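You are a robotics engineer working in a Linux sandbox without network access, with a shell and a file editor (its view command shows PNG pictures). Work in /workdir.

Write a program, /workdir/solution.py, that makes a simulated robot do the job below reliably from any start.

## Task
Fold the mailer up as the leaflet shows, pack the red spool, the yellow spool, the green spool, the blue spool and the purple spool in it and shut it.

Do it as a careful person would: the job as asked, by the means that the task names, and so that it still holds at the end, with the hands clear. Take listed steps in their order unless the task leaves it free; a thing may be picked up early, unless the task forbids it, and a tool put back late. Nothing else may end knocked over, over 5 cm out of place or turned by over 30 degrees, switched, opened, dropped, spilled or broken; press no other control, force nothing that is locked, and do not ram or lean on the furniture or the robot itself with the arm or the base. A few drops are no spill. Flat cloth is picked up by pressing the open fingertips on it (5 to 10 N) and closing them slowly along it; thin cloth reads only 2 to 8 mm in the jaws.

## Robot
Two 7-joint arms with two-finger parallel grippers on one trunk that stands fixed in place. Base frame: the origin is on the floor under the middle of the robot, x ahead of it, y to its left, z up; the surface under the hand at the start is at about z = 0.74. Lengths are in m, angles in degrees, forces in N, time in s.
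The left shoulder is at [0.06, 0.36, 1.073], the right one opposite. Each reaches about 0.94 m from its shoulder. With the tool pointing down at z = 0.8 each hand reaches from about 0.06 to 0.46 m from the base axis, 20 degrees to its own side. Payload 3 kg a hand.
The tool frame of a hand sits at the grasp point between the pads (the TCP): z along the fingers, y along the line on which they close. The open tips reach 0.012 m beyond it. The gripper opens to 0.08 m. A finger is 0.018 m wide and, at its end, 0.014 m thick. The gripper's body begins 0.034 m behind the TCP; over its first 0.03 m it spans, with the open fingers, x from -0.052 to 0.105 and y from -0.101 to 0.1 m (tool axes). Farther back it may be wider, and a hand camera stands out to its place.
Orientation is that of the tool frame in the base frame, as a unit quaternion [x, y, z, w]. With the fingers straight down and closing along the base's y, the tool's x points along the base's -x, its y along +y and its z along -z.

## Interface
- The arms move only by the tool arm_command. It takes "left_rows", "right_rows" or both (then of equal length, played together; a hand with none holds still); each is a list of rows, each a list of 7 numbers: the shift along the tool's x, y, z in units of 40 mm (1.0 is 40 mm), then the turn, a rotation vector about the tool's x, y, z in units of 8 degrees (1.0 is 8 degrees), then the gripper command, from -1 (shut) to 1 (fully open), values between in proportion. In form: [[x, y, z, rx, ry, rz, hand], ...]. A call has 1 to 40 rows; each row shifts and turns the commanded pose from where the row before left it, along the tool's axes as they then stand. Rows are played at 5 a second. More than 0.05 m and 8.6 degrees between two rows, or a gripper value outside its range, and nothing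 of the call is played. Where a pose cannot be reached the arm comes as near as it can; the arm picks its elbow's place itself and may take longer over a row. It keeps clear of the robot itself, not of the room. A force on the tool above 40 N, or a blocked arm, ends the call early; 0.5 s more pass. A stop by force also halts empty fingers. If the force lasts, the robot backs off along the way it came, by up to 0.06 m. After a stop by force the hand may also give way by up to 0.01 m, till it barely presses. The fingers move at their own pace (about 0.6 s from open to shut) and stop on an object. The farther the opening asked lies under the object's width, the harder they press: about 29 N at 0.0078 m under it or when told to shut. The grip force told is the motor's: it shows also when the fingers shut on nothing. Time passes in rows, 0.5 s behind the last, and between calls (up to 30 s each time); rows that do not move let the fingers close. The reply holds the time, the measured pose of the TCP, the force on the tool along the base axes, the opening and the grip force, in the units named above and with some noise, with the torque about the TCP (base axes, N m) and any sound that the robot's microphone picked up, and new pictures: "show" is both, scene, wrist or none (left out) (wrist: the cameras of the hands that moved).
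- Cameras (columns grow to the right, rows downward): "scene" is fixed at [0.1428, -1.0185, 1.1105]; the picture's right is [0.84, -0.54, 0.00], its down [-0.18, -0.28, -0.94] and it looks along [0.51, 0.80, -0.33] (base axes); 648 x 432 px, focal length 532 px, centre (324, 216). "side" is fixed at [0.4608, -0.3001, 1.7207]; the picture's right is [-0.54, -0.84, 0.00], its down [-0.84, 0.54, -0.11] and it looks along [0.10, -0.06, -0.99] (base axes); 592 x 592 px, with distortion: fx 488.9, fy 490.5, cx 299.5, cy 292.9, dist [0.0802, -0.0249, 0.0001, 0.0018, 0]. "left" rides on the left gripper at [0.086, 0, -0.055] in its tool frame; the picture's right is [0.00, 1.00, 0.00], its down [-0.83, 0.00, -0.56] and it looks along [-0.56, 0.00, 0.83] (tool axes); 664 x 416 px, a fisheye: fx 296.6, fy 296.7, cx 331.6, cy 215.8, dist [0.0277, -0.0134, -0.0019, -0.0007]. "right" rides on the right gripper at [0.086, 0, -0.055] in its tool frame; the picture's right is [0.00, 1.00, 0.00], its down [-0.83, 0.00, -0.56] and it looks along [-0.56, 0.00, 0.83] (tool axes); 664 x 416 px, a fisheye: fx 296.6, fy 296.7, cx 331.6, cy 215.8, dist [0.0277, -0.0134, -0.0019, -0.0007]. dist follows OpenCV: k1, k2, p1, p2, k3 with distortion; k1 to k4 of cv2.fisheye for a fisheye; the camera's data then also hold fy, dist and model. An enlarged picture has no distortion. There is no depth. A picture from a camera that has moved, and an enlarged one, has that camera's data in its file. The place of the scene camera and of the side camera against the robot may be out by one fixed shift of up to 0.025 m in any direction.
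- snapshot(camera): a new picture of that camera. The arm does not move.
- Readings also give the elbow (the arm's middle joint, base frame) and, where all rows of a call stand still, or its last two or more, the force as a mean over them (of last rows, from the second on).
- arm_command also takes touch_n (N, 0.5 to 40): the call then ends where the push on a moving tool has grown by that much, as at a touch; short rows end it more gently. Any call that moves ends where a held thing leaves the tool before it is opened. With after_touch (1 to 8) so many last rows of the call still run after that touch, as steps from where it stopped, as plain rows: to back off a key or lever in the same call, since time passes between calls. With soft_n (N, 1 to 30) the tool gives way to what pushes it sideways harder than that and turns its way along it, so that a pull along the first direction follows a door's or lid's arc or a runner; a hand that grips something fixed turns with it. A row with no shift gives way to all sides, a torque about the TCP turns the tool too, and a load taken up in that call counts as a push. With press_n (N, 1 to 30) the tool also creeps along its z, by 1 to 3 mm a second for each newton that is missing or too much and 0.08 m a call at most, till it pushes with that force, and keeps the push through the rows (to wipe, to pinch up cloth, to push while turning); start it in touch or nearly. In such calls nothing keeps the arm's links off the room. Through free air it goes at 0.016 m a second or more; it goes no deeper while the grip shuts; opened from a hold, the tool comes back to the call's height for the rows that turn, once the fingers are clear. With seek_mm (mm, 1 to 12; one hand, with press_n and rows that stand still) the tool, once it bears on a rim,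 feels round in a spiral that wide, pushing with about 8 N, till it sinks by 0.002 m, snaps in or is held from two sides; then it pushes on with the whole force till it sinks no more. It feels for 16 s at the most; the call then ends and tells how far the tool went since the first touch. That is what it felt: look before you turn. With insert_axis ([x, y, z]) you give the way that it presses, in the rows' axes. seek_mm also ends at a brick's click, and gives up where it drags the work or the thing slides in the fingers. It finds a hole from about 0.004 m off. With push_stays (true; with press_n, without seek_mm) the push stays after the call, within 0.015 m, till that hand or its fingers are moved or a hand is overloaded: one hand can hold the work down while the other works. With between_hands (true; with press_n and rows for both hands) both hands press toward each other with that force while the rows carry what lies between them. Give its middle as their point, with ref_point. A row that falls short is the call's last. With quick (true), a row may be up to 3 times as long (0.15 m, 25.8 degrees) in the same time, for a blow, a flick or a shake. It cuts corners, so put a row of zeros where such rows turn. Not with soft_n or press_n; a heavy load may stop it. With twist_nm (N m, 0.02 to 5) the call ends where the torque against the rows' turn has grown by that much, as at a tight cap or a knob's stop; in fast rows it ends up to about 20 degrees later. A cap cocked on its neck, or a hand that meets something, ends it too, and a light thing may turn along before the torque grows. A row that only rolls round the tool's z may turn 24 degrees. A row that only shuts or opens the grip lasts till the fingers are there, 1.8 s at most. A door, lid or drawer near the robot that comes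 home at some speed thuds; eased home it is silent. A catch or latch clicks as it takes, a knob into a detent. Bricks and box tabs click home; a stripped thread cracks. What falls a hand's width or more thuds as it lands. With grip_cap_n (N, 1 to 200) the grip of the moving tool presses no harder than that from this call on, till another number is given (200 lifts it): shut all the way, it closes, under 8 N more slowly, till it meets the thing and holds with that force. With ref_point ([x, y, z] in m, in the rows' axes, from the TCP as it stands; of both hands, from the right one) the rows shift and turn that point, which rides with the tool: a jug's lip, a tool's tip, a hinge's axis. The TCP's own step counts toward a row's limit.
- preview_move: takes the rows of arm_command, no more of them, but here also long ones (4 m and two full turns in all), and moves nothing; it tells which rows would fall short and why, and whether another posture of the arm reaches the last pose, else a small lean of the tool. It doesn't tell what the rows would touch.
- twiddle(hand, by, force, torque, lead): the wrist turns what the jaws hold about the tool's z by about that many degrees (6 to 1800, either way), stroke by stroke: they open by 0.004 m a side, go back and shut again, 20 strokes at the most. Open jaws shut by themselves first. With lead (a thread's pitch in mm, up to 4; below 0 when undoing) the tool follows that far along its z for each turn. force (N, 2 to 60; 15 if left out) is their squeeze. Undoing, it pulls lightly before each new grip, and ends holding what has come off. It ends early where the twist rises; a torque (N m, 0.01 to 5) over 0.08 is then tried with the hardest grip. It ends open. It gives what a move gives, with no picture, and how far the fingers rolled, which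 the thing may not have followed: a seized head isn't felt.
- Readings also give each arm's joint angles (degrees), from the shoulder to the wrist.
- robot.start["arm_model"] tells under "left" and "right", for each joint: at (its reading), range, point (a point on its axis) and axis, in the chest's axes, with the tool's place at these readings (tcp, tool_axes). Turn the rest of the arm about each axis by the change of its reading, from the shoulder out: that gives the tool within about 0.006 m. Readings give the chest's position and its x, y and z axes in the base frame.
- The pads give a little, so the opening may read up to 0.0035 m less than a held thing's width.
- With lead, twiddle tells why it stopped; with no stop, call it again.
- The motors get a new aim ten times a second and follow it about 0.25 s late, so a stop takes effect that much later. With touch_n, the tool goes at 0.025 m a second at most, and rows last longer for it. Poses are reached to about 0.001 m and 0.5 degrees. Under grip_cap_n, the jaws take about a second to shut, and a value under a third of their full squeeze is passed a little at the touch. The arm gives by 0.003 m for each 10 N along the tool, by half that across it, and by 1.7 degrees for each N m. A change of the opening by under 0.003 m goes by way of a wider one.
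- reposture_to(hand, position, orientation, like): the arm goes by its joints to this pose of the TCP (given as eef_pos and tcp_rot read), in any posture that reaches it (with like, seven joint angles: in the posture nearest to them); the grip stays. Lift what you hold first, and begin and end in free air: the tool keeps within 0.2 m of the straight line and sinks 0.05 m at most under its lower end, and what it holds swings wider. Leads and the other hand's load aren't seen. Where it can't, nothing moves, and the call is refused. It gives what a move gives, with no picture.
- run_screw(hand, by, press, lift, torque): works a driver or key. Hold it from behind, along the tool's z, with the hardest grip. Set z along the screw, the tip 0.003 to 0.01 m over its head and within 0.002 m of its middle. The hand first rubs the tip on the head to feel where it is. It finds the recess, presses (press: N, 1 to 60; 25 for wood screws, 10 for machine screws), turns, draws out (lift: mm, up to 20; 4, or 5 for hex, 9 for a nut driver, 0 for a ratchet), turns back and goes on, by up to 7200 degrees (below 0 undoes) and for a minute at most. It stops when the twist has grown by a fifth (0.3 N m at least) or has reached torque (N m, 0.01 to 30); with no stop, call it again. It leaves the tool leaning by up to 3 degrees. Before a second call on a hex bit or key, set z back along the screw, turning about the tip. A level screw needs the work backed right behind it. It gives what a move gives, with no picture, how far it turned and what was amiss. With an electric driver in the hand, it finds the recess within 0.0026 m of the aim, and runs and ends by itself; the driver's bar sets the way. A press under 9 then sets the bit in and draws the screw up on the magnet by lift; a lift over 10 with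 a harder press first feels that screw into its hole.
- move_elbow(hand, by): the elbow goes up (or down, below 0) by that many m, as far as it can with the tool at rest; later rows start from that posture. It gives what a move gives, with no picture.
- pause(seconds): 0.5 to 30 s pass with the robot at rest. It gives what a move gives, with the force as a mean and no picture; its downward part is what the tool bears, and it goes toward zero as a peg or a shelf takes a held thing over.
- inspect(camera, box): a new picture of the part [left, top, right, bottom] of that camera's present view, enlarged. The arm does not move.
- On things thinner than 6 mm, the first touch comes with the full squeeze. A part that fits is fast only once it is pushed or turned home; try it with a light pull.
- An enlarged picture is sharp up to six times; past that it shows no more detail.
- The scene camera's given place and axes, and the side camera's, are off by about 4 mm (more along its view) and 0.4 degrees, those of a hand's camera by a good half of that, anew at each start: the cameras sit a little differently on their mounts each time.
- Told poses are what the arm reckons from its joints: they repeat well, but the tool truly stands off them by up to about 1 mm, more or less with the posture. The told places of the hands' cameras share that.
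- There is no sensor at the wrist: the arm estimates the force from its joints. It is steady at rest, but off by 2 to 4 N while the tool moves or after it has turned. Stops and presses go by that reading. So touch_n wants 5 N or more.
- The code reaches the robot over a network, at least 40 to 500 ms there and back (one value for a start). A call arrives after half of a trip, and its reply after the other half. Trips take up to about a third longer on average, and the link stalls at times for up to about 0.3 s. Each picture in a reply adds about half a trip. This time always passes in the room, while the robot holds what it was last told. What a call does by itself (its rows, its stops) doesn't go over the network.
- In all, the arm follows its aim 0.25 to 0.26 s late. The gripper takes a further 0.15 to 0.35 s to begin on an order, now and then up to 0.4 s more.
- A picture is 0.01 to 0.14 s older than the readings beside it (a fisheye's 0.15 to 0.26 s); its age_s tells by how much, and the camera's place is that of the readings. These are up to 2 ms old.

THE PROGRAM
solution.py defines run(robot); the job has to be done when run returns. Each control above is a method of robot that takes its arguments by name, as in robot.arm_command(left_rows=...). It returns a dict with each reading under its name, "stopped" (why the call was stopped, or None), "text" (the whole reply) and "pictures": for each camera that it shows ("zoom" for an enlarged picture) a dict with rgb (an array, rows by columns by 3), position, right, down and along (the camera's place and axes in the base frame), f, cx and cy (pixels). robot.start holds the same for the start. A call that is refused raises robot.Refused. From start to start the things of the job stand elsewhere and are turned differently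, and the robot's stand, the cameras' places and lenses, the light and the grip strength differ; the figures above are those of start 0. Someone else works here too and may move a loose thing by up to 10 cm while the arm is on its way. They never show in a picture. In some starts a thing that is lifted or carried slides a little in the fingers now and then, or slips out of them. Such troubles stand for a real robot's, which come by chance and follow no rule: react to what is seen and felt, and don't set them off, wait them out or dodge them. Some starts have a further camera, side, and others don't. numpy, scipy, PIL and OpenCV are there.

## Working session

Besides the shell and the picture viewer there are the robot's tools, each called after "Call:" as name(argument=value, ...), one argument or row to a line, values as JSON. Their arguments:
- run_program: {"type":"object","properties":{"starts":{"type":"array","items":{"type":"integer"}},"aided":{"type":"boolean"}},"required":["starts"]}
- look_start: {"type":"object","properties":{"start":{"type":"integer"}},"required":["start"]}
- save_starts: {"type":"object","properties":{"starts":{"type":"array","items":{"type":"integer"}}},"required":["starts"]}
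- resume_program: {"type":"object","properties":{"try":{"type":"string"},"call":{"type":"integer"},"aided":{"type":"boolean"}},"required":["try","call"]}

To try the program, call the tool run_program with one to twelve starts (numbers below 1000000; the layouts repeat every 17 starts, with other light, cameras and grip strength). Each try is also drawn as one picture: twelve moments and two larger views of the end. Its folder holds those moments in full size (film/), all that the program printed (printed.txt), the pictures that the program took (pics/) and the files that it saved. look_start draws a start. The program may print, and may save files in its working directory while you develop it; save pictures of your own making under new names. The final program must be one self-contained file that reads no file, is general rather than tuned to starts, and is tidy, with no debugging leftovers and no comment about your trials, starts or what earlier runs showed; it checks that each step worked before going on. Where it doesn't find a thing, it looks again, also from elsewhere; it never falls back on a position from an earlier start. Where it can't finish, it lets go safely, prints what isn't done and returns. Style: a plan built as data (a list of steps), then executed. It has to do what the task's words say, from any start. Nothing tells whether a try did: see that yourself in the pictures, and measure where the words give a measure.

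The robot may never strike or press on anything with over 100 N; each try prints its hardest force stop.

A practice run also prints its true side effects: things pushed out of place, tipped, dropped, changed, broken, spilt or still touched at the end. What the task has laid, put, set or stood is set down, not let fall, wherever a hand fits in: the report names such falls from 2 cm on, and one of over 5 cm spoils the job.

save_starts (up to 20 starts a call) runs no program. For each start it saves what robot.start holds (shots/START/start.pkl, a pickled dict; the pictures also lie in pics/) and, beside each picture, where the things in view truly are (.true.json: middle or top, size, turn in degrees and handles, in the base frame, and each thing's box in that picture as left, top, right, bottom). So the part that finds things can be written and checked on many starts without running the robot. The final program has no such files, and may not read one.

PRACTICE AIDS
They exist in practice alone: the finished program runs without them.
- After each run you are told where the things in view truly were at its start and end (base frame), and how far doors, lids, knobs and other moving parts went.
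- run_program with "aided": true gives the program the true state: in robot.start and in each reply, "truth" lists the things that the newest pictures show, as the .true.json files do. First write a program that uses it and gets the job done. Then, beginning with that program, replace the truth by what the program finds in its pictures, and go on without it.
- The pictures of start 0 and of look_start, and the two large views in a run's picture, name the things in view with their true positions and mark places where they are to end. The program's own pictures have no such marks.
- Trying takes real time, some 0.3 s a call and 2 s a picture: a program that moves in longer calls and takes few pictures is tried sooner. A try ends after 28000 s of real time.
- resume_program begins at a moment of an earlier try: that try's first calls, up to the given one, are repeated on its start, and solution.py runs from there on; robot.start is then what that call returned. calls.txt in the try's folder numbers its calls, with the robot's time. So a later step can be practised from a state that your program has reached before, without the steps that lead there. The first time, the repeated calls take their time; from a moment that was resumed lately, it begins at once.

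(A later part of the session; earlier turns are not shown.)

```bash
cd /workdir && cat mk && wc -l src/*.py && cat src/core.py
```

```text
#!/bin/sh
cd /workdir; cat src/core.py src/model.py src/eyes.py src/fold.py src/carry.py src/plan.py src/dev.py $1 > solution.py; python3 -c "exec(open('solution.py').read())"
  253 src/carry.py
  237 src/core.py
   92 src/dev.py
  263 src/eyes.py
  360 src/fold.py
  139 src/model.py
  210 src/plan.py
 1554 total
"""Fold a flat mailer into a box, pack five spools in it and shut it.

Lengths are in mm and angles in degrees. Heights are told from the table.
"""
import re
from collections import namedtuple
from contextlib import suppress

import cv2
import numpy as np
from scipy.spatial.transform import Rotation

HANDS = ("left", "right")
OTHER = {"left": "right", "right": "left"}
SIDE = {"left": -1, "right": 1}
SHOULDER = {"left": (60, 360), "right": (60, -360)}
NEAREST, FARTHEST = 316, 783          # reach from a shoulder with the fingers down
TABLE_Z = 740.0
TIP = 12.0                            # the fingertips stand this far beyond the TCP
FINGER_HALF = 9.0                     # half a finger's width
FINGER = 14.5                         # a finger's thickness at its end
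FAST, BRISK, EASY, SLOW, CREEP = 40.0, 22.0, 12.0, 4.5, 1.6    # mm a row
ACROSS, UP = np.array([1.0, 0, 0]), np.array([0, 0, 1.0])


class Trouble(Exception):
    """A step could not be done."""


# ---------------------------------------------------------------- geometry

def cos(a):
    return np.cos(np.radians(a))


def sin(a):
    return np.sin(np.radians(a))


def wrap(a):
    return (a + 180) % 360 - 180


def unit(vectors):
    return vectors / np.maximum(np.linalg.norm(vectors, axis=-1, keepdims=True), 1e-9)


def apart(p, q):
    """Distance along the table."""
    return np.hypot(p[0] - q[0], p[1] - q[1])


def turn(vector):
    return cv2.Rodrigues(np.radians(np.array(vector, float)))[0]


def tool_axes(yaw, lean):
    """Fingers down, turned by yaw from 'camera toward the robot', the wrist leaning along lean."""
    return turn([-lean[1], lean[0], 0]) @ turn(yaw * UP) @ np.diag([-1.0, 1.0, -1.0])


def aim(tip, yaw=0.0, lean=(0.0, 0.0), opening=0.0, pace=FAST):
    """An aim for a hand: the point between its fingertips, its yaw, lean and opening, and the pace."""
    return np.array([*tip, yaw, *lean, opening, pace], float)


def aim_along(tip, axes, near_yaw, opening, pace=FAST):
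    """The aim with these tool axes; of its equal yaws, the one nearest to near_yaw."""
    back = -axes[:, 2]
    lean = unit(back[:2]) * np.degrees(np.arctan2(np.hypot(*back[:2]), back[2]))
    x = turn([lean[1], -lean[0], 0]) @ axes[:, 0]
    yaw = near_yaw + wrap(np.degrees(np.arctan2(-x[1], -x[0])) - near_yaw)
    return aim(tip, yaw, lean, opening, pace)


def changed(a, z=None, opening=None, pace=None):
    a = a.copy()
    for index, value in ((2, z), (6, opening), (7, pace)):
        if value is not None:
            a[index] = value
    return a


def tcp_of(a):
    axes = tool_axes(a[3], a[4:6])
    return a[:3] - TIP * axes[:, 2], axes


def reaches(hand, point):
    distance = apart(point, SHOULDER[hand])
    return (NEAREST < distance) & (distance < FARTHEST)


class Frame:
    """The mailer's own axes: from the middle of its floor, y toward the lid, x to the right."""

    def __init__(self, x, y, heading):
        self.pose = np.array([x, y, heading], float)
        self.heading = heading
        self.origin = np.array([x, y, 0.0])
        self.axes = turn((heading - 90) * UP)

    def to_base(self, points):
        return self.origin + np.asarray(points, float) @ self.axes.T

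    def from_base(self, points):
        return (points - self.origin) @ self.axes

    def shifted(self, x, y):
        return Frame(*self.to_base((x, y, 0))[:2], self.heading)

    def aim(self, point, yaw, lean=(0, 0), opening=0.0, pace=FAST, contact=(0, 0)):
        """The aim that puts the fingertips' point contact (told for the upright hand) at point.

        The hand's camera stands toward the mailer's front at yaw 0, and to its right at yaw 90.
        """
        lean = self.axes[:2, :2] @ lean
        offset = turn([-lean[1], lean[0], 0]) @ self.axes @ [*contact, 0]
        return aim(self.to_base(point) - offset, self.heading + yaw, lean, opening, pace)


# ---------------------------------------------------------------- the arms

class Arms:
    """Turns lists of aims into rows, and keeps the newest readings."""

    def __init__(self, robot):
        self.robot = robot
        self.reading = dict(robot.start)
        self.clicks = 0
        self.aim = {hand: aim([0, 0, 0], 55 * SIDE[hand], opening=self.opening(hand)) for hand in HANDS}
        self.trim(*HANDS)

    def note(self, reply):
        self.reading.update(reply)
        self.clicks += reply["text"].count("click")
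        return reply

    def heard_tabs(self):
        """Whether both of the inner wall's tabs have clicked home."""
        return self.clicks >= 2

    def opening(self, hand):
        return 1000 * self.reading[hand + "_opening"]

    def force(self, hand):
        return np.array(self.reading[hand + "_wrist_force"])

    def measured(self, hand):
        """Where the hand is, as an aim."""
        axes = Rotation.from_quat(self.reading[hand + "_tcp_rot"]).as_matrix()
        tip = 1000 * np.array(self.reading[hand + "_eef_pos"]) + TIP * axes[:, 2] - TABLE_Z * UP
        return aim_along(tip, axes, self.aim[hand][3], self.aim[hand][6])

    def trim(self, *hands):
        """In free air: take the measured pose as the commanded one, which cancels drift."""
        for hand in hands:
            self.aim[hand] = self.measured(hand)

    def move(self, paths, patience=2):
        """Play {hand: [aim, ...]} together."""
        tracks = {hand: [self.aim[hand]] for hand in paths}
        for i in range(max(map(len, paths.values()), default=0)):
            goals = {hand: path[min(i, len(path) - 1)] for hand, path in paths.items()}
            count = max(self.row_count(tracks[hand][-1], goals[hand]) for hand in paths)
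            for hand in paths:
                between = np.linspace(tracks[hand][-1], goals[hand], count + 1)[1:]
                tracks[hand] += [changed(a, opening=goals[hand][6]) for a in between]
        for first in range(0, max(map(len, tracks.values()), default=0) - 1, 40):
            self.play({hand: track[first:first + 41] for hand, track in tracks.items()}, patience)

    def play(self, tracks, patience):
        """One call. A fingertip that jars on the table stops it, so after a stop it is taken up again, gently."""
        aims = dict(self.aim)
        reply = self.note(self.robot.arm_command(**{hand + "_rows": self.rows(track) for hand, track in tracks.items()}))
        if reply["stopped"]:
            self.trim(*HANDS)
            row = re.search(r"row (\d+)", reply["stopped"])
            rest = {hand: [aims[hand]] for hand in HANDS if hand not in tracks}
            if patience and row:
                rest.update({hand: track[max(int(row[1]) - 2, 0):] for hand, track in tracks.items()})
            self.move({hand: [changed(path[0], pace=SLOW), *(changed(a, pace=FAST) for a in path[1:])]
                       for hand, path in rest.items()}, max(patience - 1, 0))
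            if not (patience and row):
                raise Trouble(reply["stopped"])
        elif "out of reach" in reply["text"]:
            self.trim(*tracks)
            raise Trouble("a pose is out of reach")
        else:
            self.aim.update({hand: changed(track[-1], pace=FAST) for hand, track in tracks.items()})

    def go(self, hand, *aims):
        self.move({hand: aims})

    def travel(self, goals, over):
        """Take {hand: aim} there through free air, crossing no lower than over."""
        paths = {}
        for hand, goal in goals.items():
            now = self.aim[hand]
            paths[hand] = [changed(now, z=max(over, now[2])), changed(goal, z=max(over, goal[2]), pace=FAST), goal]
        self.move(paths)
        self.trim(*goals)

    @staticmethod
    def row_count(a, b):
        rows = max(1, np.linalg.norm(b[:3] - a[:3]) / b[7], np.linalg.norm(b[3:6] - a[3:6]) / 7.6)
        return int(np.ceil(rows - 1e-6))

    @staticmethod
    def rows(track):
        rows = []
        for a, b in zip(track, track[1:]):
            (p, axes), (q, next_axes) = tcp_of(a), tcp_of(b)
            twist = Rotation.from_matrix(axes.T @ next_axes).as_rotvec(degrees=True)
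            rows.append([float(v) for v in (*axes.T @ (q - p) / 40, *twist / 8, np.clip(b[6] / 40 - 1, -1, 1))])
        return rows

    def twist(self):
        """The right forearm's roll. It goes below zero as the elbow goes out."""
        return self.reading["right_joint angles"][4]

    def reposture(self, like):
        """Bring the right arm as near to these joint angles as it gets with its hand where it is."""
        self.note(self.robot.reposture_to(hand="right", position=self.reading["right_eef_pos"],
                                          orientation=self.reading["right_tcp_rot"], like=like))
        self.trim("right")

    def feel_table(self, aims):
        """Take {hand: aim} down till the fingertips touch the table, and tell at what height each hand finds it."""
        self.travel({hand: changed(a, z=4, pace=BRISK) for hand, a in aims.items()}, 0)
        self.move({hand: [changed(a, z=-2.2, pace=CREEP)] for hand, a in aims.items()})
        levels = {hand: self.measured(hand)[2] for hand in aims}
        return {hand: level if level > -1.4 else 0.3 for hand, level in levels.items()}    # else it is past the edge

    def wait(self, seconds):
        self.note(self.robot.pause(seconds=seconds))
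```

```bash
cd /workdir && cat src/model.py
```

```text
# ---------------------------------------------------------------- the mailer's shape

CARD = 2.8            # its thickness
Panel = namedtuple("Panel", "parent crease out outline")    # in the flat blank, in the mailer's axes


def mirrored(*right_half):
    return [*right_half, *((-x, y) for x, y in reversed(right_half))]


def side_panels(hand):
    s, side = SIDE[hand], hand + " side"
    panels = {
        "side": ("floor", (91.5, 0), (1, 0), [(91.5, -63.2), (136.5, -63.2), (136.5, 63.2), (91.5, 63.2)]),
        "back ear": (side, (0, 63.2), (0, 1), [(94.6, 63.2), (134.7, 63.2), (134.7, 95.5), (125, 115), (94.6, 115)]),
        "front ear": (side, (0, -63.2), (0, -1),
                      [(94.6, -122.6), (125, -122.6), (134.7, -102.5), (134.7, -63.2), (94.6, -63.2)]),
        "wing": ("lid", (87, 0), (1, 0), [(87, 117.5), (95, 119), (110, 134), (124.3, 158), (124.3, 213), (87, 227)]),
    }
    return {f"{hand} {name}": Panel(parent, *(np.multiply(points, (s, 1)) for points in shape))
            for name, (parent, *shape) in panels.items()}


PANELS = {
    "floor": Panel(None, None, None, mirrored((91.5, -66.5), (91.5, 66.5))),
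    "front wall": Panel("floor", (0, -66.5), (0, -1), mirrored((93, -111.6), (93, -66.5))),
    "wall top": Panel("front wall", (0, -111.6), (0, -1), mirrored((88.5, -118.5), (88.5, -111.6))),
    "inner wall": Panel("wall top", (0, -118.5), (0, -1),
                        mirrored((33, -162), (34, -165), (67, -165), (68, -162), (86, -162), (88.5, -118.5))),
    "back wall": Panel("floor", (0, 66.5), (0, 1), mirrored((93, 66.5), (93, 112))),
    "lid": Panel("back wall", (0, 112), (0, 1), mirrored((87, 112), (87, 235))),
    "flap": Panel("lid", (0, 235), (0, 1), mirrored((82.5, 235), (71, 271))),
    **side_panels("left"),
    **side_panels("right"),
}
MIDDLE = np.array([0, 53.0, 0])       # of the flat blank

SLOTS = [[(s * 32, -58.5), (s * 68.5, -58.5), (s * 68.5, -62.7), (s * 32, -62.7)] for s in (-1, 1)]
CREASES = list(PANELS)[1:]
TRAY = ["front wall", "wall top", "inner wall",
        *(f"{hand} {name}" for hand in HANDS for name in ("side", "front ear", "back ear"))]
LID_PARTS = ["left wing", "right wing", "flap"]
FINE = 4              # cells to the mm in the blank's map


def blank_map():
    """Which panel lies where in the flat blank (counted from 1), from (-140, -170) on."""
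    cells = np.zeros((445 * FINE, 280 * FINE), np.uint8)
    outlines = [*enumerate((panel.outline for panel in PANELS.values()), 1), *((0, slot) for slot in SLOTS)]
    for number, outline in outlines:
        cv2.fillPoly(cells, [np.int32(np.round(np.add(outline, (140, 170)) * FINE))], number)
    return cells


def edge_marks(spacing=6):
    """Points along all edges of the flat panels, on both faces: panel, place, and the edge's direction."""
    marks = []
    for index, outline in [*enumerate(panel.outline for panel in PANELS.values()), *((0, slot) for slot in SLOTS)]:
        for p, q in zip(np.array(outline), np.roll(outline, -1, 0)):
            count = int(apart(p, q) / spacing)
            marks += [(index, *(p + (q - p) * (i + 0.5) / count), z, *unit(q - p), 0)
                      for i in range(count) for z in (0, CARD)]
    marks = np.array(marks)
    return marks[:, 0].astype(int), marks[:, 1:4], marks[:, 4:]


BLANK_MAP = blank_map()
MARK_PANEL, MARK_PLACE, MARK_ALONG = edge_marks()
DOTS = 7 * np.argwhere(BLANK_MAP.T[::7 * FINE, ::7 * FINE, None])    # points all over the panels
DOT_PANEL, DOT_PLACE = BLANK_MAP[DOTS[:, 1] * FINE, DOTS[:, 0] * FINE] - 1, DOTS - (140, 170, -CARD / 2)


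class Shape:
    """The mailer in space, for a state: x, y, heading and the angles of its creases."""

    def __init__(self, state):
        frame = Frame(*state[:3])
        placed = {"floor": (frame.axes, frame.origin)}
        for name, angle in zip(CREASES, state[3:]):
            parent, crease, out, _ = PANELS[name]
            (axes, origin), hinge = placed[parent], np.array([*crease, CARD / 2])
            folded = axes @ turn([angle * out[1], -angle * out[0], 0])
            placed[name] = folded, origin + (axes - folded) @ hinge
        self.axes, self.origins = map(np.array, zip(*placed.values()))
        self.marks = np.einsum("nij,nj->ni", self.axes[MARK_PANEL], MARK_PLACE) + self.origins[MARK_PANEL]

    def at(self, panel, points):
        index = list(PANELS).index(panel)
        return self.origins[index] + np.asarray(points) @ self.axes[index].T

    def dots(self):
        return np.einsum("nij,nj->ni", self.axes[DOT_PANEL], DOT_PLACE) + self.origins[DOT_PANEL]

    def directions(self):
        return np.einsum("nij,nj->ni", self.axes[MARK_PANEL], MARK_ALONG)

    def depth(self, eye, points):
        """How far it is from the eye to the card, in the direction of each point."""
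        rays, nearest = unit(points - eye), np.full(len(points), np.inf)
        for number, (axes, origin) in enumerate(zip(self.axes, self.origins), 1):
            start, ways = (eye - origin) @ axes, rays @ axes
            for face in (0, CARD):
                far = (face - start[2]) / (ways[:, 2] + 1e-12)
                column = np.clip((start[0] + far * ways[:, 0] + 140) * FINE + 0.5, 0, 280 * FINE - 1).astype(int)
                row = np.clip((start[1] + far * ways[:, 1] + 170) * FINE + 0.5, 0, 445 * FINE - 1).astype(int)
                nearest = np.where((BLANK_MAP[row, column] == number) & (0 < far) & (far < nearest), far, nearest)
        return nearest


# ---------------------------------------------------------------- the table

CELL = 4
GRID = np.stack(np.mgrid[200:1000:CELL, -820:300:CELL, 0:1], -1)[:, :, 0].astype(float)
BLANK = mirrored((88, -165), (135, -122), (137, 115), (125, 213), (71, 271))    # a line round the flat blank


def cell_of(points):
    cells = np.round((points[..., :2] - GRID[0, 0, :2]) / CELL)
    return tuple(np.clip(cells, 0, np.subtract(GRID.shape[:2], 1)).astype(int).T)


def cover(frame, *outlines):
    """The table's cells under these outlines, which are told in the mailer's axes."""
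    cells = np.zeros(GRID.shape[:2], np.uint8)
    for outline in outlines:
        corners = (frame.to_base([(x, y, 0) for x, y in outline]) - GRID[0, 0]) / CELL
        cv2.fillPoly(cells, [np.int32(corners[:, 1::-1].round())], 1)
    return cells > 0


def room_from(cells):
    """For each of the table's cells, how far it is from these."""
    return cv2.distanceTransform(np.uint8(~cells), cv2.DIST_L2, 5) * CELL


def distance_from(point):
    return apart(np.moveaxis(GRID, -1, 0), point)
```

```bash
cd /workdir && cat src/fold.py
```

```text
# ---------------------------------------------------------------- folding the tray

OVER_TRAY, OVER_LID = 65, 215         # safe heights for the fingertips
SKIM = 0.4                            # a fingertip that pushes the card's edge stays this far off the table
UNWOUND, ELBOW_OUT = [0, 0, 0, 160, 0, 20, -80], [-65, 50, 75, 145, -70, 42, -28]    # postures of the right arm


def unwind_wrist(job):
    """Work near the right shoulder can turn that wrist over, which shortens the arm's reach."""
    arms = job.arms
    if abs(arms.twist()) > 105:
        arms.travel({"left": ASIDE["left"]}, OVER_TRAY)
        arms.travel({"right": aim((380, -340, 130), 90, (-12, 0))}, 130)
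        arms.reposture(UNWOUND)


def hold(job, hand, x, y, other, lean=12):
    """Press the card on the table with one hand, while the other hand goes to the aim other.

    The right elbow is swung out for this, so that the left wrist gets past that forearm.
    """
    arms, s = job.arms, SIDE[hand]

    def at(z, pace, lean=lean):
        return job.frame.aim((s * x, y, z), 90 * s, (lean * s, 0), pace=pace, contact=(FINGER_HALF * s, 0))

    arms.travel({hand: at(105, FAST, 12), OTHER[hand]: job.frame.aim((-s * 150, 0, 105), -90 * s)}, OVER_TRAY)
    if hand == "right" and arms.twist() > -45:
        arms.reposture(ELBOW_OUT)
    job.look(*HANDS)
    arms.travel({hand: at(7, BRISK), OTHER[hand]: other}, 0)
    arms.go(hand, at(0, CREEP), at(-5, SLOW))


def fold_side(job, hand):
    """Catch the side's edge with a fingertip, lift it, then get under it and push it well past upright."""
    arms, s, name, length = job.arms, SIDE[hand], hand + " side", 45

    def at(out, z, pace=EASY):
        lean = s * np.interp(out, [-14, 5], [12, 0]), 0
        return job.frame.aim((s * (91.5 + out), 0, z), 90 * s, lean, pace=pace, contact=(-s * FINGER_HALF, 0))

    hold(job, OTHER[hand], 55, 0, at(length + 7, OVER_TRAY, FAST))
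    job.look(hand, loose=[name])
    if job.angles[name] < 15:
        level, bite = arms.feel_table({hand: at(length + 6, 0)})[hand] + SKIM, length - 5
        arms.go(hand, *[at(length + 6, level)] * 2,
                *(at(bite * cos(a), bite * sin(a) + level, SLOW) for a in (0, *range(0, 56, 5))),
                *(at((length + 5) * cos(a), length * sin(a) - 5) for a in (43, 27)))
    arms.go(hand, at(length + 5, 3),
            *(at((length - 2) * cos(a), length * sin(a) - 10) for a in range(20, 91, 10)),
            *(at(35 * cos(a) + 1.4 * sin(a), 1.4 + 35 * sin(a) - 1.4 * cos(a)) for a in np.linspace(97, 142, 7)))
    arms.wait(4)
    arms.go(hand, *(at(35 * cos(a), 35 * sin(a)) for a in (120, 100, 80, 50)), at(15, 150, FAST))
    job.look(hand, loose=[name], expect={name: 79})
    job.require(job.angles[name] > 40, f"the {name} doesn't stand")


# How an ear is swept: its end of the side, where the finger pushes it, how far the hand turns with it, its last lean
# outward, its first and last lean toward the lid, how far it is swept at each try, and the least angle it may rest at.
Sweep = namedtuple("Sweep", "end radius z follow outward leans angles least")
SWEEPS = {"back": Sweep(1, 43, 18, 0, 0, (0, 12), (165, 167, 169), 76),
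          "front": Sweep(-1, 33, 14, 50, 15, (8, -4), (113, 120, 127), 63)}


def fold_ears(job, hand):
    """Sweep a side's two ears round their corners, pushing low down so that the side stays upright."""
    arms, s = job.arms, SIDE[hand]
    ears = {f"{hand} {end} ear": sweep for end, sweep in SWEEPS.items()}

    def at(sweep, a, z=None, pace=EASY):
        e, turned = sweep.end, np.clip(a, 0, sweep.follow)
        inward, outward = sweep.radius * sin(a) - 1.4 * cos(a), sweep.radius * cos(a) + 1.4 * sin(a)
        corner = turn(s * e * turned * UP) @ [s * FINGER_HALF * np.clip((a - turned - 90) / 20, -1, 1), -e * FINGER, 0]
        lean = s * np.interp(a, [70, 130], [13, sweep.outward]), np.interp(a, [45, 95], sweep.leans)
        return job.frame.aim((s * (91.5 - inward), e * (63.2 + outward), z or sweep.z), s * (90 + e * turned), lean,
                             pace=pace, contact=corner[:2])

    beside = job.frame.aim((s * 115, 0, 95), s * 90)
    hold(job, OTHER[hand], 68, 0, beside)
    for tries in range(4):
        view = job.view(hand)
        job.locate([view])
        job.angles.update({name: trace_ear(view, job.state(), name) for name in ears})
        to_do = [sweep for name, sweep in ears.items() if job.angles[name] < sweep.least]
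        if not to_do:
            return
        job.require(tries < 3, "an ear springs back")
        for sweep in to_do:
            arms.travel({hand: at(sweep, -27, pace=BRISK)}, 72)
            arms.go(hand, *(at(sweep, a) for a in np.linspace(0, sweep.angles[tries], 8)))
            arms.wait(2)
            arms.go(hand, *(at(sweep, a) for a in np.linspace(sweep.angles[tries], 45, 5)[1:]), at(sweep, 45, 72, FAST))
        arms.go(hand, beside)


def lift_front(job):
    """Lift the blank's front edge with a fingertip, so that it stays off the table."""
    arms = job.arms

    def at(out, z, pace=SLOW):
        return job.frame.aim((-20, -66.5 - out, z), -90, pace=pace, contact=(0, FINGER))

    hold(job, "right", 76, 30, at(115, OVER_TRAY, FAST), lean=4)
    for strokes in range(5):
        job.look("left", loose=["front wall", "wall top"])
        length, slope = job.front_edge()
        if slope > 11:
            return
        job.require(strokes < 4, "the front wall lies flat")
        level = arms.feel_table({"left": at(length + 6, 0)})["left"] + SKIM
        arc = [(90.5 - 0.05 * a, max(a, slope - 4)) for a in (0, *range(0, 61, 3))]
        arms.go("left", *[at(length + 6, level)] * 2,
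                *(at(r * cos(a), r * sin(a) + level, 6 if a else SLOW) for r, a in arc),
                *(at((length + 8) * cos(a), length * sin(a) - 5, EASY) for a in (50, 35, 20)), at(115, OVER_TRAY, FAST))
        job.angles.update({"front wall": 20, "wall top": 8})


def astride_front(job, y, z, opening, pace=SLOW, lean=(0, 0)):
    """The left hand's aim with the pad of its outer finger at y and z."""
    return job.frame.aim((-6, y, z), -90, lean, opening, pace, contact=(0, -opening / 2))


def has_front(arms):
    return 7 < arms.opening("left") < 11.5


def roll_front(job):
    """Curl the front over the ears with one finger, and pinch the inner wall against the outer one.

    The front is bent to a hook first, and pressed level before it is quite upright: else it throws the ears inward.
    """
    arms = job.arms

    def leading(y, z, pace=8):
        return astride_front(job, y - FINGER - 42, z, 42, pace)

    hold(job, "right", 75, 108, leading(-180, OVER_TRAY, FAST))
    job.look("left")
    length, slope = job.front_edge()
    y, z = -66.5 - length * cos(slope), max(length * sin(slope) - 11, 2)
    curl = (y, z), (-138, 38), (-121, 50), (-105, 56), (-84, 65), (-61, 67), (-45, 62)
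    arms.travel({"left": leading(y - 15, z, BRISK)}, 0)
    arms.go("left", *(leading(*point) for point in curl if point[0] >= y))
    job.look(*HANDS, expect={"front wall": 82, "wall top": 54, "inner wall": max(job.angles["inner wall"], 12),
                             "left front ear": 94, "right front ear": 94})
    arms.go("left", leading(-37, 52, SLOW), leading(-36, 45, SLOW), astride_front(job, -73, 44, 38))
    pinch_front(job)


def pinch_front(job):
    """With one finger behind the front wall, push the inner wall down with the other, and shut the jaws on both."""
    arms = job.arms
    down = (-72, 40, 38), (-68.5, 30, 38), *[(-68.5, 26, 31)] * 4, (-68, 7, 31)
    pinch = *[(-69, 7, 24)] * 3, *[(-64, 7, 0)] * 4
    for _ in range(5):
        path = down + pinch if arms.opening("left") > 27 else pinch
        arms.go("left", *(astride_front(job, *point) for point in path))
        if has_front(arms):
            return
    raise Trouble("the inner wall isn't rolled in")


def catch_front(job):
    """Get the rolled front back into the jaws, after it has sprung open."""
    path = (-112, 75, 80), (-112, 28, 80), (-90, 35, 80), (-69, 41, 80), *[(-69, 42, 38)] * 5
    aims = [astride_front(job, *point, 8, (0, -15)) for point in path]
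    hold(job, "right", 75, 108, changed(aims[0], pace=FAST))
    job.arms.go("left", *aims)
    pinch_front(job)


def seat_front(job):
    """Work the tabs into their slots: the jaws pinch and ease the wall by turns, and the palm's edge bears on it."""
    arms = job.arms
    if not has_front(arms):
        catch_front(job)
    y = job.frame.from_base(arms.measured("left")[:3])[1] - 1

    def bearing(z, opening, pace=CREEP):
        return job.frame.aim((-10, y, z), -90, (-10, 0), opening, pace)

    def above(z, opening, pace):
        return job.frame.aim((-10, y, z), -90, opening=opening, pace=pace)

    arms.go("left", *[changed(arms.aim["left"], opening=11)] * 4, bearing(9, 11), bearing(-2, 11))
    for pinch in (7, 5.5) * 4:
        arms.go("left", *[bearing(-2, pinch)] * 5, *(bearing(z, pinch) for z in (7, 7, -5, -2)), *[bearing(-2, 10.5)] * 4)
        if arms.heard_tabs():
            break
    arms.go("left", *[bearing(4, 30, SLOW)] * 3, above(OVER_TRAY, 30, BRISK))
    if not arms.heard_tabs():
        arms.go("left", above(110, 30, FAST))
        job.look("left", loose=["front wall"], expect={"front wall": 50, "wall top": 51, "inner wall": 60})
        job.require(job.angles["front wall"] > 75, "the front has sprung open")
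    arms.go("left", *[above(OVER_TRAY, 0, FAST)] * 3, above(54, 0, EASY), above(38, 0, SLOW))
    arms.go("left", above(OVER_TRAY, 0, EASY))
    job.require(arms.heard_tabs(), "the tabs haven't clicked home")


# ---------------------------------------------------------------- folding the lid

def raise_lid(job):
    """Tip the tray by its front wall, so that a finger gets under the lid, and swing the lid up.

    Where that hand lacks room behind the lid, the tray is drawn forward first.
    """
    arms = job.arms

    def wall(z, opening=0, tilt=0, pace=SLOW):
        point = -40, -67.9 + 4.8 * cos(tilt) - z * sin(tilt), z * cos(tilt) + 4.8 * sin(tilt)
        return job.frame.aim(point, -90, (0, -tilt), opening, pace)

    def under(a, x=56, pace=20):
        point = x, 66.5 + 180 * cos(a) + FINGER * min(1, a / 50), 180 * sin(a)
        return job.frame.aim(point, 90, (38, 0), pace=pace, contact=(-FINGER_HALF, 0))

    arms.travel({"left": wall(70, 34, pace=FAST), "right": under(35, 112, FAST)}, OVER_TRAY)
    job.look("left")
    arms.travel({"left": wall(8, 34, pace=BRISK)}, 0)
    arms.go("left", wall(5, 34), *[wall(5)] * 5)
    room = room_from(job.cluttered)[cell_of(job.frame.to_base((170, 250, 0)))]
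    job.frame = job.frame.shifted(0, -np.clip(55 - room, 0, 25))
    arms.move({"left": [wall(5)], "right": [under(17, 112, EASY)]})
    arms.trim("right")
    arms.go("left", *(wall(5, tilt=a) for a in np.linspace(0, 17, 9)))
    arms.go("right", under(17, pace=EASY))
    arms.move({"right": [under(a) for a in np.linspace(18, 32, 9)],
               "left": [*(wall(5, tilt=a) for a in np.linspace(17, 0, 9)), wall(-5)]})
    arms.go("right", *(under(a) for a in range(35, 111, 5)))
    arms.wait(2.5)
    arms.go("right", *(under(a) for a in range(100, 44, -11)), under(45, 170, FAST))
    arms.go("left", wall(5), *[wall(5, 34)] * 3, wall(70, 34, pace=BRISK))
    view_lid(job, expect={"back wall": 44, "lid": 8})
    job.require(job.angles["back wall"] > 28, "the back wall isn't up")


def view_lid(job, *loose, expect=()):
    """Look at the open box from both sides."""
    job.arms.travel({hand: job.frame.aim((SIDE[hand] * 170, 70, OVER_LID), SIDE[hand] * 50, opening=60)
                     for hand in HANDS}, 0)
    job.look(*HANDS, loose=["back wall", "lid", *loose], expect=expect)


def lid_axes(back, lid):
    """The middle of the lid's hinge, the way out along the lid, and the way its inside faces."""
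    out = np.array([0, cos(back + lid), sin(back + lid)])
    return np.array([0, 66.5 + 45.5 * cos(back), 1.4 + 45.5 * sin(back)]), out, np.cross(ACROSS, out)


class Fold(namedtuple("Fold", "frame point along out inward slant yaw")):
    """A crease in the air: a point of it, its direction, the way out along the flat panel and the way it folds."""

    def aim(self, angle, radius, opening, ahead=0.0, pace=EASY):
        """Jaws astride the panel as it stands at this angle, reaching in at a slant from the crease's end."""
        panel = self.out * cos(angle) + self.inward * sin(angle)
        normal = self.inward * cos(angle) - self.out * sin(angle)
        z = -self.along * cos(self.slant) - panel * sin(self.slant)
        x = panel * cos(self.slant) - self.along * sin(self.slant)
        tip = self.frame.to_base(self.point + radius * panel + ahead * normal)
        return aim_along(tip, self.frame.axes @ np.c_[x, np.cross(z, x), z], self.yaw, opening, pace)

    def swing(self, start, end):
        return [self.aim(a, 26, 0) for a in np.linspace(start, end, abs(end - start) // 7 + 2)[1:]]


def fold_wings_and_flap(job):
    """Crease the wings and the flap, one hand at a time, while the other hand steadies the lid by a wing."""
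    arms = job.arms
    hinge, out, inward = lid_axes(job.angles["back wall"], job.angles["lid"])
    wings = {hand: Fold(job.frame, hinge + 80 * out + 87 * s * ACROSS, out, s * ACROSS, inward, 55, 30 * s)
             for hand, s in SIDE.items()}
    flap = Fold(job.frame, hinge + 123 * out + 48 * ACROSS, ACROSS, out, inward, 55, -20)

    def take_flat(wing):
        return [wing.aim(0, 70, 60, pace=FAST), wing.aim(0, 48, 60), wing.aim(0, 26, 60), *[wing.aim(0, 26, 0)] * 5]

    def press_on_lid(wing):
        """The jaws narrow on their way in, so that the wing can't stand between them as a strut."""
        return [wing.aim(0, 55, 38, 2, FAST), wing.aim(0, 25, 38, 2), wing.aim(0, -4, 38, 2, 6),
                wing.aim(0, -16, 22, 1, 2.5), *[wing.aim(0, -16, 0, 1.5)] * 5]

    def leave(wing):
        return [*[wing.aim(0, -16, 38, 2)] * 3, wing.aim(0, 55, 38, 2)]

    flat = [hand for hand in ("right", "left") if job.angles[hand + " wing"] < 40]
    arms.move({hand: take_flat(wing) if hand in flat else press_on_lid(wing) for hand, wing in wings.items()})
    job.require(min(map(arms.opening, HANDS)) > 1, "a wing isn't in the jaws")
    for hand in flat:
        wing = wings[hand]
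        arms.go(hand, *wing.swing(0, 112))
        arms.wait(2)
        job.angles[hand + " wing"] = 102
        arms.go(hand, *wing.swing(112, 66), *[wing.aim(66, 26, 25)] * 3, wing.aim(66, 55, 25),
                *(wing.aim(a, 55, 38, 2) for a in np.linspace(66, 0, 10)[1:]))
        arms.go(hand, *press_on_lid(wing))
    job.require(max(map(arms.opening, HANDS)) < 9, "a wing doesn't lie on the lid")
    over, resting = changed(leave(wings["right"])[-1], pace=FAST), round(job.angles["flap"])
    over[:3] += 95 * job.frame.axes @ out
    arms.go("right", *leave(wings["right"]), over, flap.aim(0, 62, 44, pace=FAST), flap.aim(resting, 62, 44),
            flap.aim(resting, 26, 44), *[flap.aim(resting, 26, 0)] * 5)
    job.require(arms.opening("right") > 1, "the flap isn't in the jaws")
    arms.go("right", *flap.swing(resting, 104))
    job.angles["flap"] = 54
    arms.go("right", *flap.swing(104, 55))
    arms.go("left", *leave(wings["left"]))
    arms.go("right", *[flap.aim(55, 26, 25)] * 3, flap.aim(55, 75, 25))
    view_lid(job, *LID_PARTS)
    job.require(min(job.angles[name] for name in LID_PARTS) > 35, "the wings and the flap don't stay folded")


# ---------------------------------------------------------------- shutting

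def shut(job):
    """Swing the lid over with the right hand, tuck the flap in with the left, and press the lid home."""
    arms, jaw_line = job.arms, np.array([-sin(15), cos(15)])

    def behind(back, lid, along, pace=EASY, opening=80):
        """The front finger against the outside of the lid."""
        hinge, out, inward = lid_axes(back, lid)
        return job.frame.aim(hinge + along * out - 3 * inward + 32 * ACROSS, 105, 25 * jaw_line, opening, pace,
                             contact=-(opening / 2 + FINGER) * jaw_line)

    def astride(ajar, gap, above=0, pace=SLOW):
        """The front finger on the lid, the rear finger gap behind the back wall."""
        z = 48.4 + (68.5 - gap) * np.tan(np.radians(ajar)) + above
        return job.frame.aim((29, gap, z), 105, 25 * jaw_line, 80, pace, contact=-40 * jaw_line)

    def steady(z, pace, y=-68):
        return job.frame.aim((-108, y, z), 0, (0, -37), 80, pace)

    def tuck(ajar, droop, along=27, pace=SLOW):
        y = 66.5 - 123 * cos(ajar) - along * cos(droop) - 1.4 * sin(droop)
        z = 46.9 + 123 * sin(ajar) - along * sin(droop) + 1.4 * cos(droop)
        return job.frame.aim((-15, y, z), 0, (0, -23), 76, pace, contact=(0, FINGER_HALF))

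    view_lid(job)
    resting = job.angles["back wall"], job.angles["lid"], 110
    start = behind(*resting, FAST, 0)
    start[:3] += job.frame.axes @ [0, 32, 0]
    arms.travel({"right": changed(start, z=OVER_LID), "left": steady(56, BRISK)}, 85)
    arms.go("left", steady(40, SLOW))
    arms.go("right", start, *(behind(*stage, 20, 0) for stage in np.linspace(resting, (85, 14, 97), 7)),
            *[behind(85, 14, 97, FAST)] * 3, *(behind(90, lid, 90) for lid in np.linspace(15, 53, 8)))
    arms.go("left", steady(52, SLOW, -72), steady(60, BRISK, -110), job.frame.aim((-15, -112, 75), 0, (0, -23), 76))
    arms.trim("left")
    job.look("left", expect={"back wall": 91, "lid": 50})
    arms.go("right", astride(30, 4), astride(20, 4), astride(20, 0))
    arms.go("left", tuck(21, 0, 42, EASY), *(tuck(21, droop) for droop in range(5, 96, 15)))
    arms.move({"left": [tuck(17, 98, 25), tuck(13, 102, 19)], "right": [astride(16, 0), astride(11, 0)]})
    arms.go("left", job.frame.aim((-15, -100, 60), 0, (0, -23), 76, EASY))
    arms.go("right", astride(10, 3), astride(3, 3))
    job.require(arms.force("right")[2] < 18, "the flap stands on the front wall")
    arms.go("right", astride(0, 4, -2))
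    arms.wait(3)
    arms.go("right", astride(0, 6, 10), astride(0, 10, 70, BRISK))
    view_lid(job, expect={"back wall": 88, "lid": 92, "flap": 88})
    job.require(job.angles["back wall"] + job.angles["lid"] > 175, "the lid stands ajar")
```

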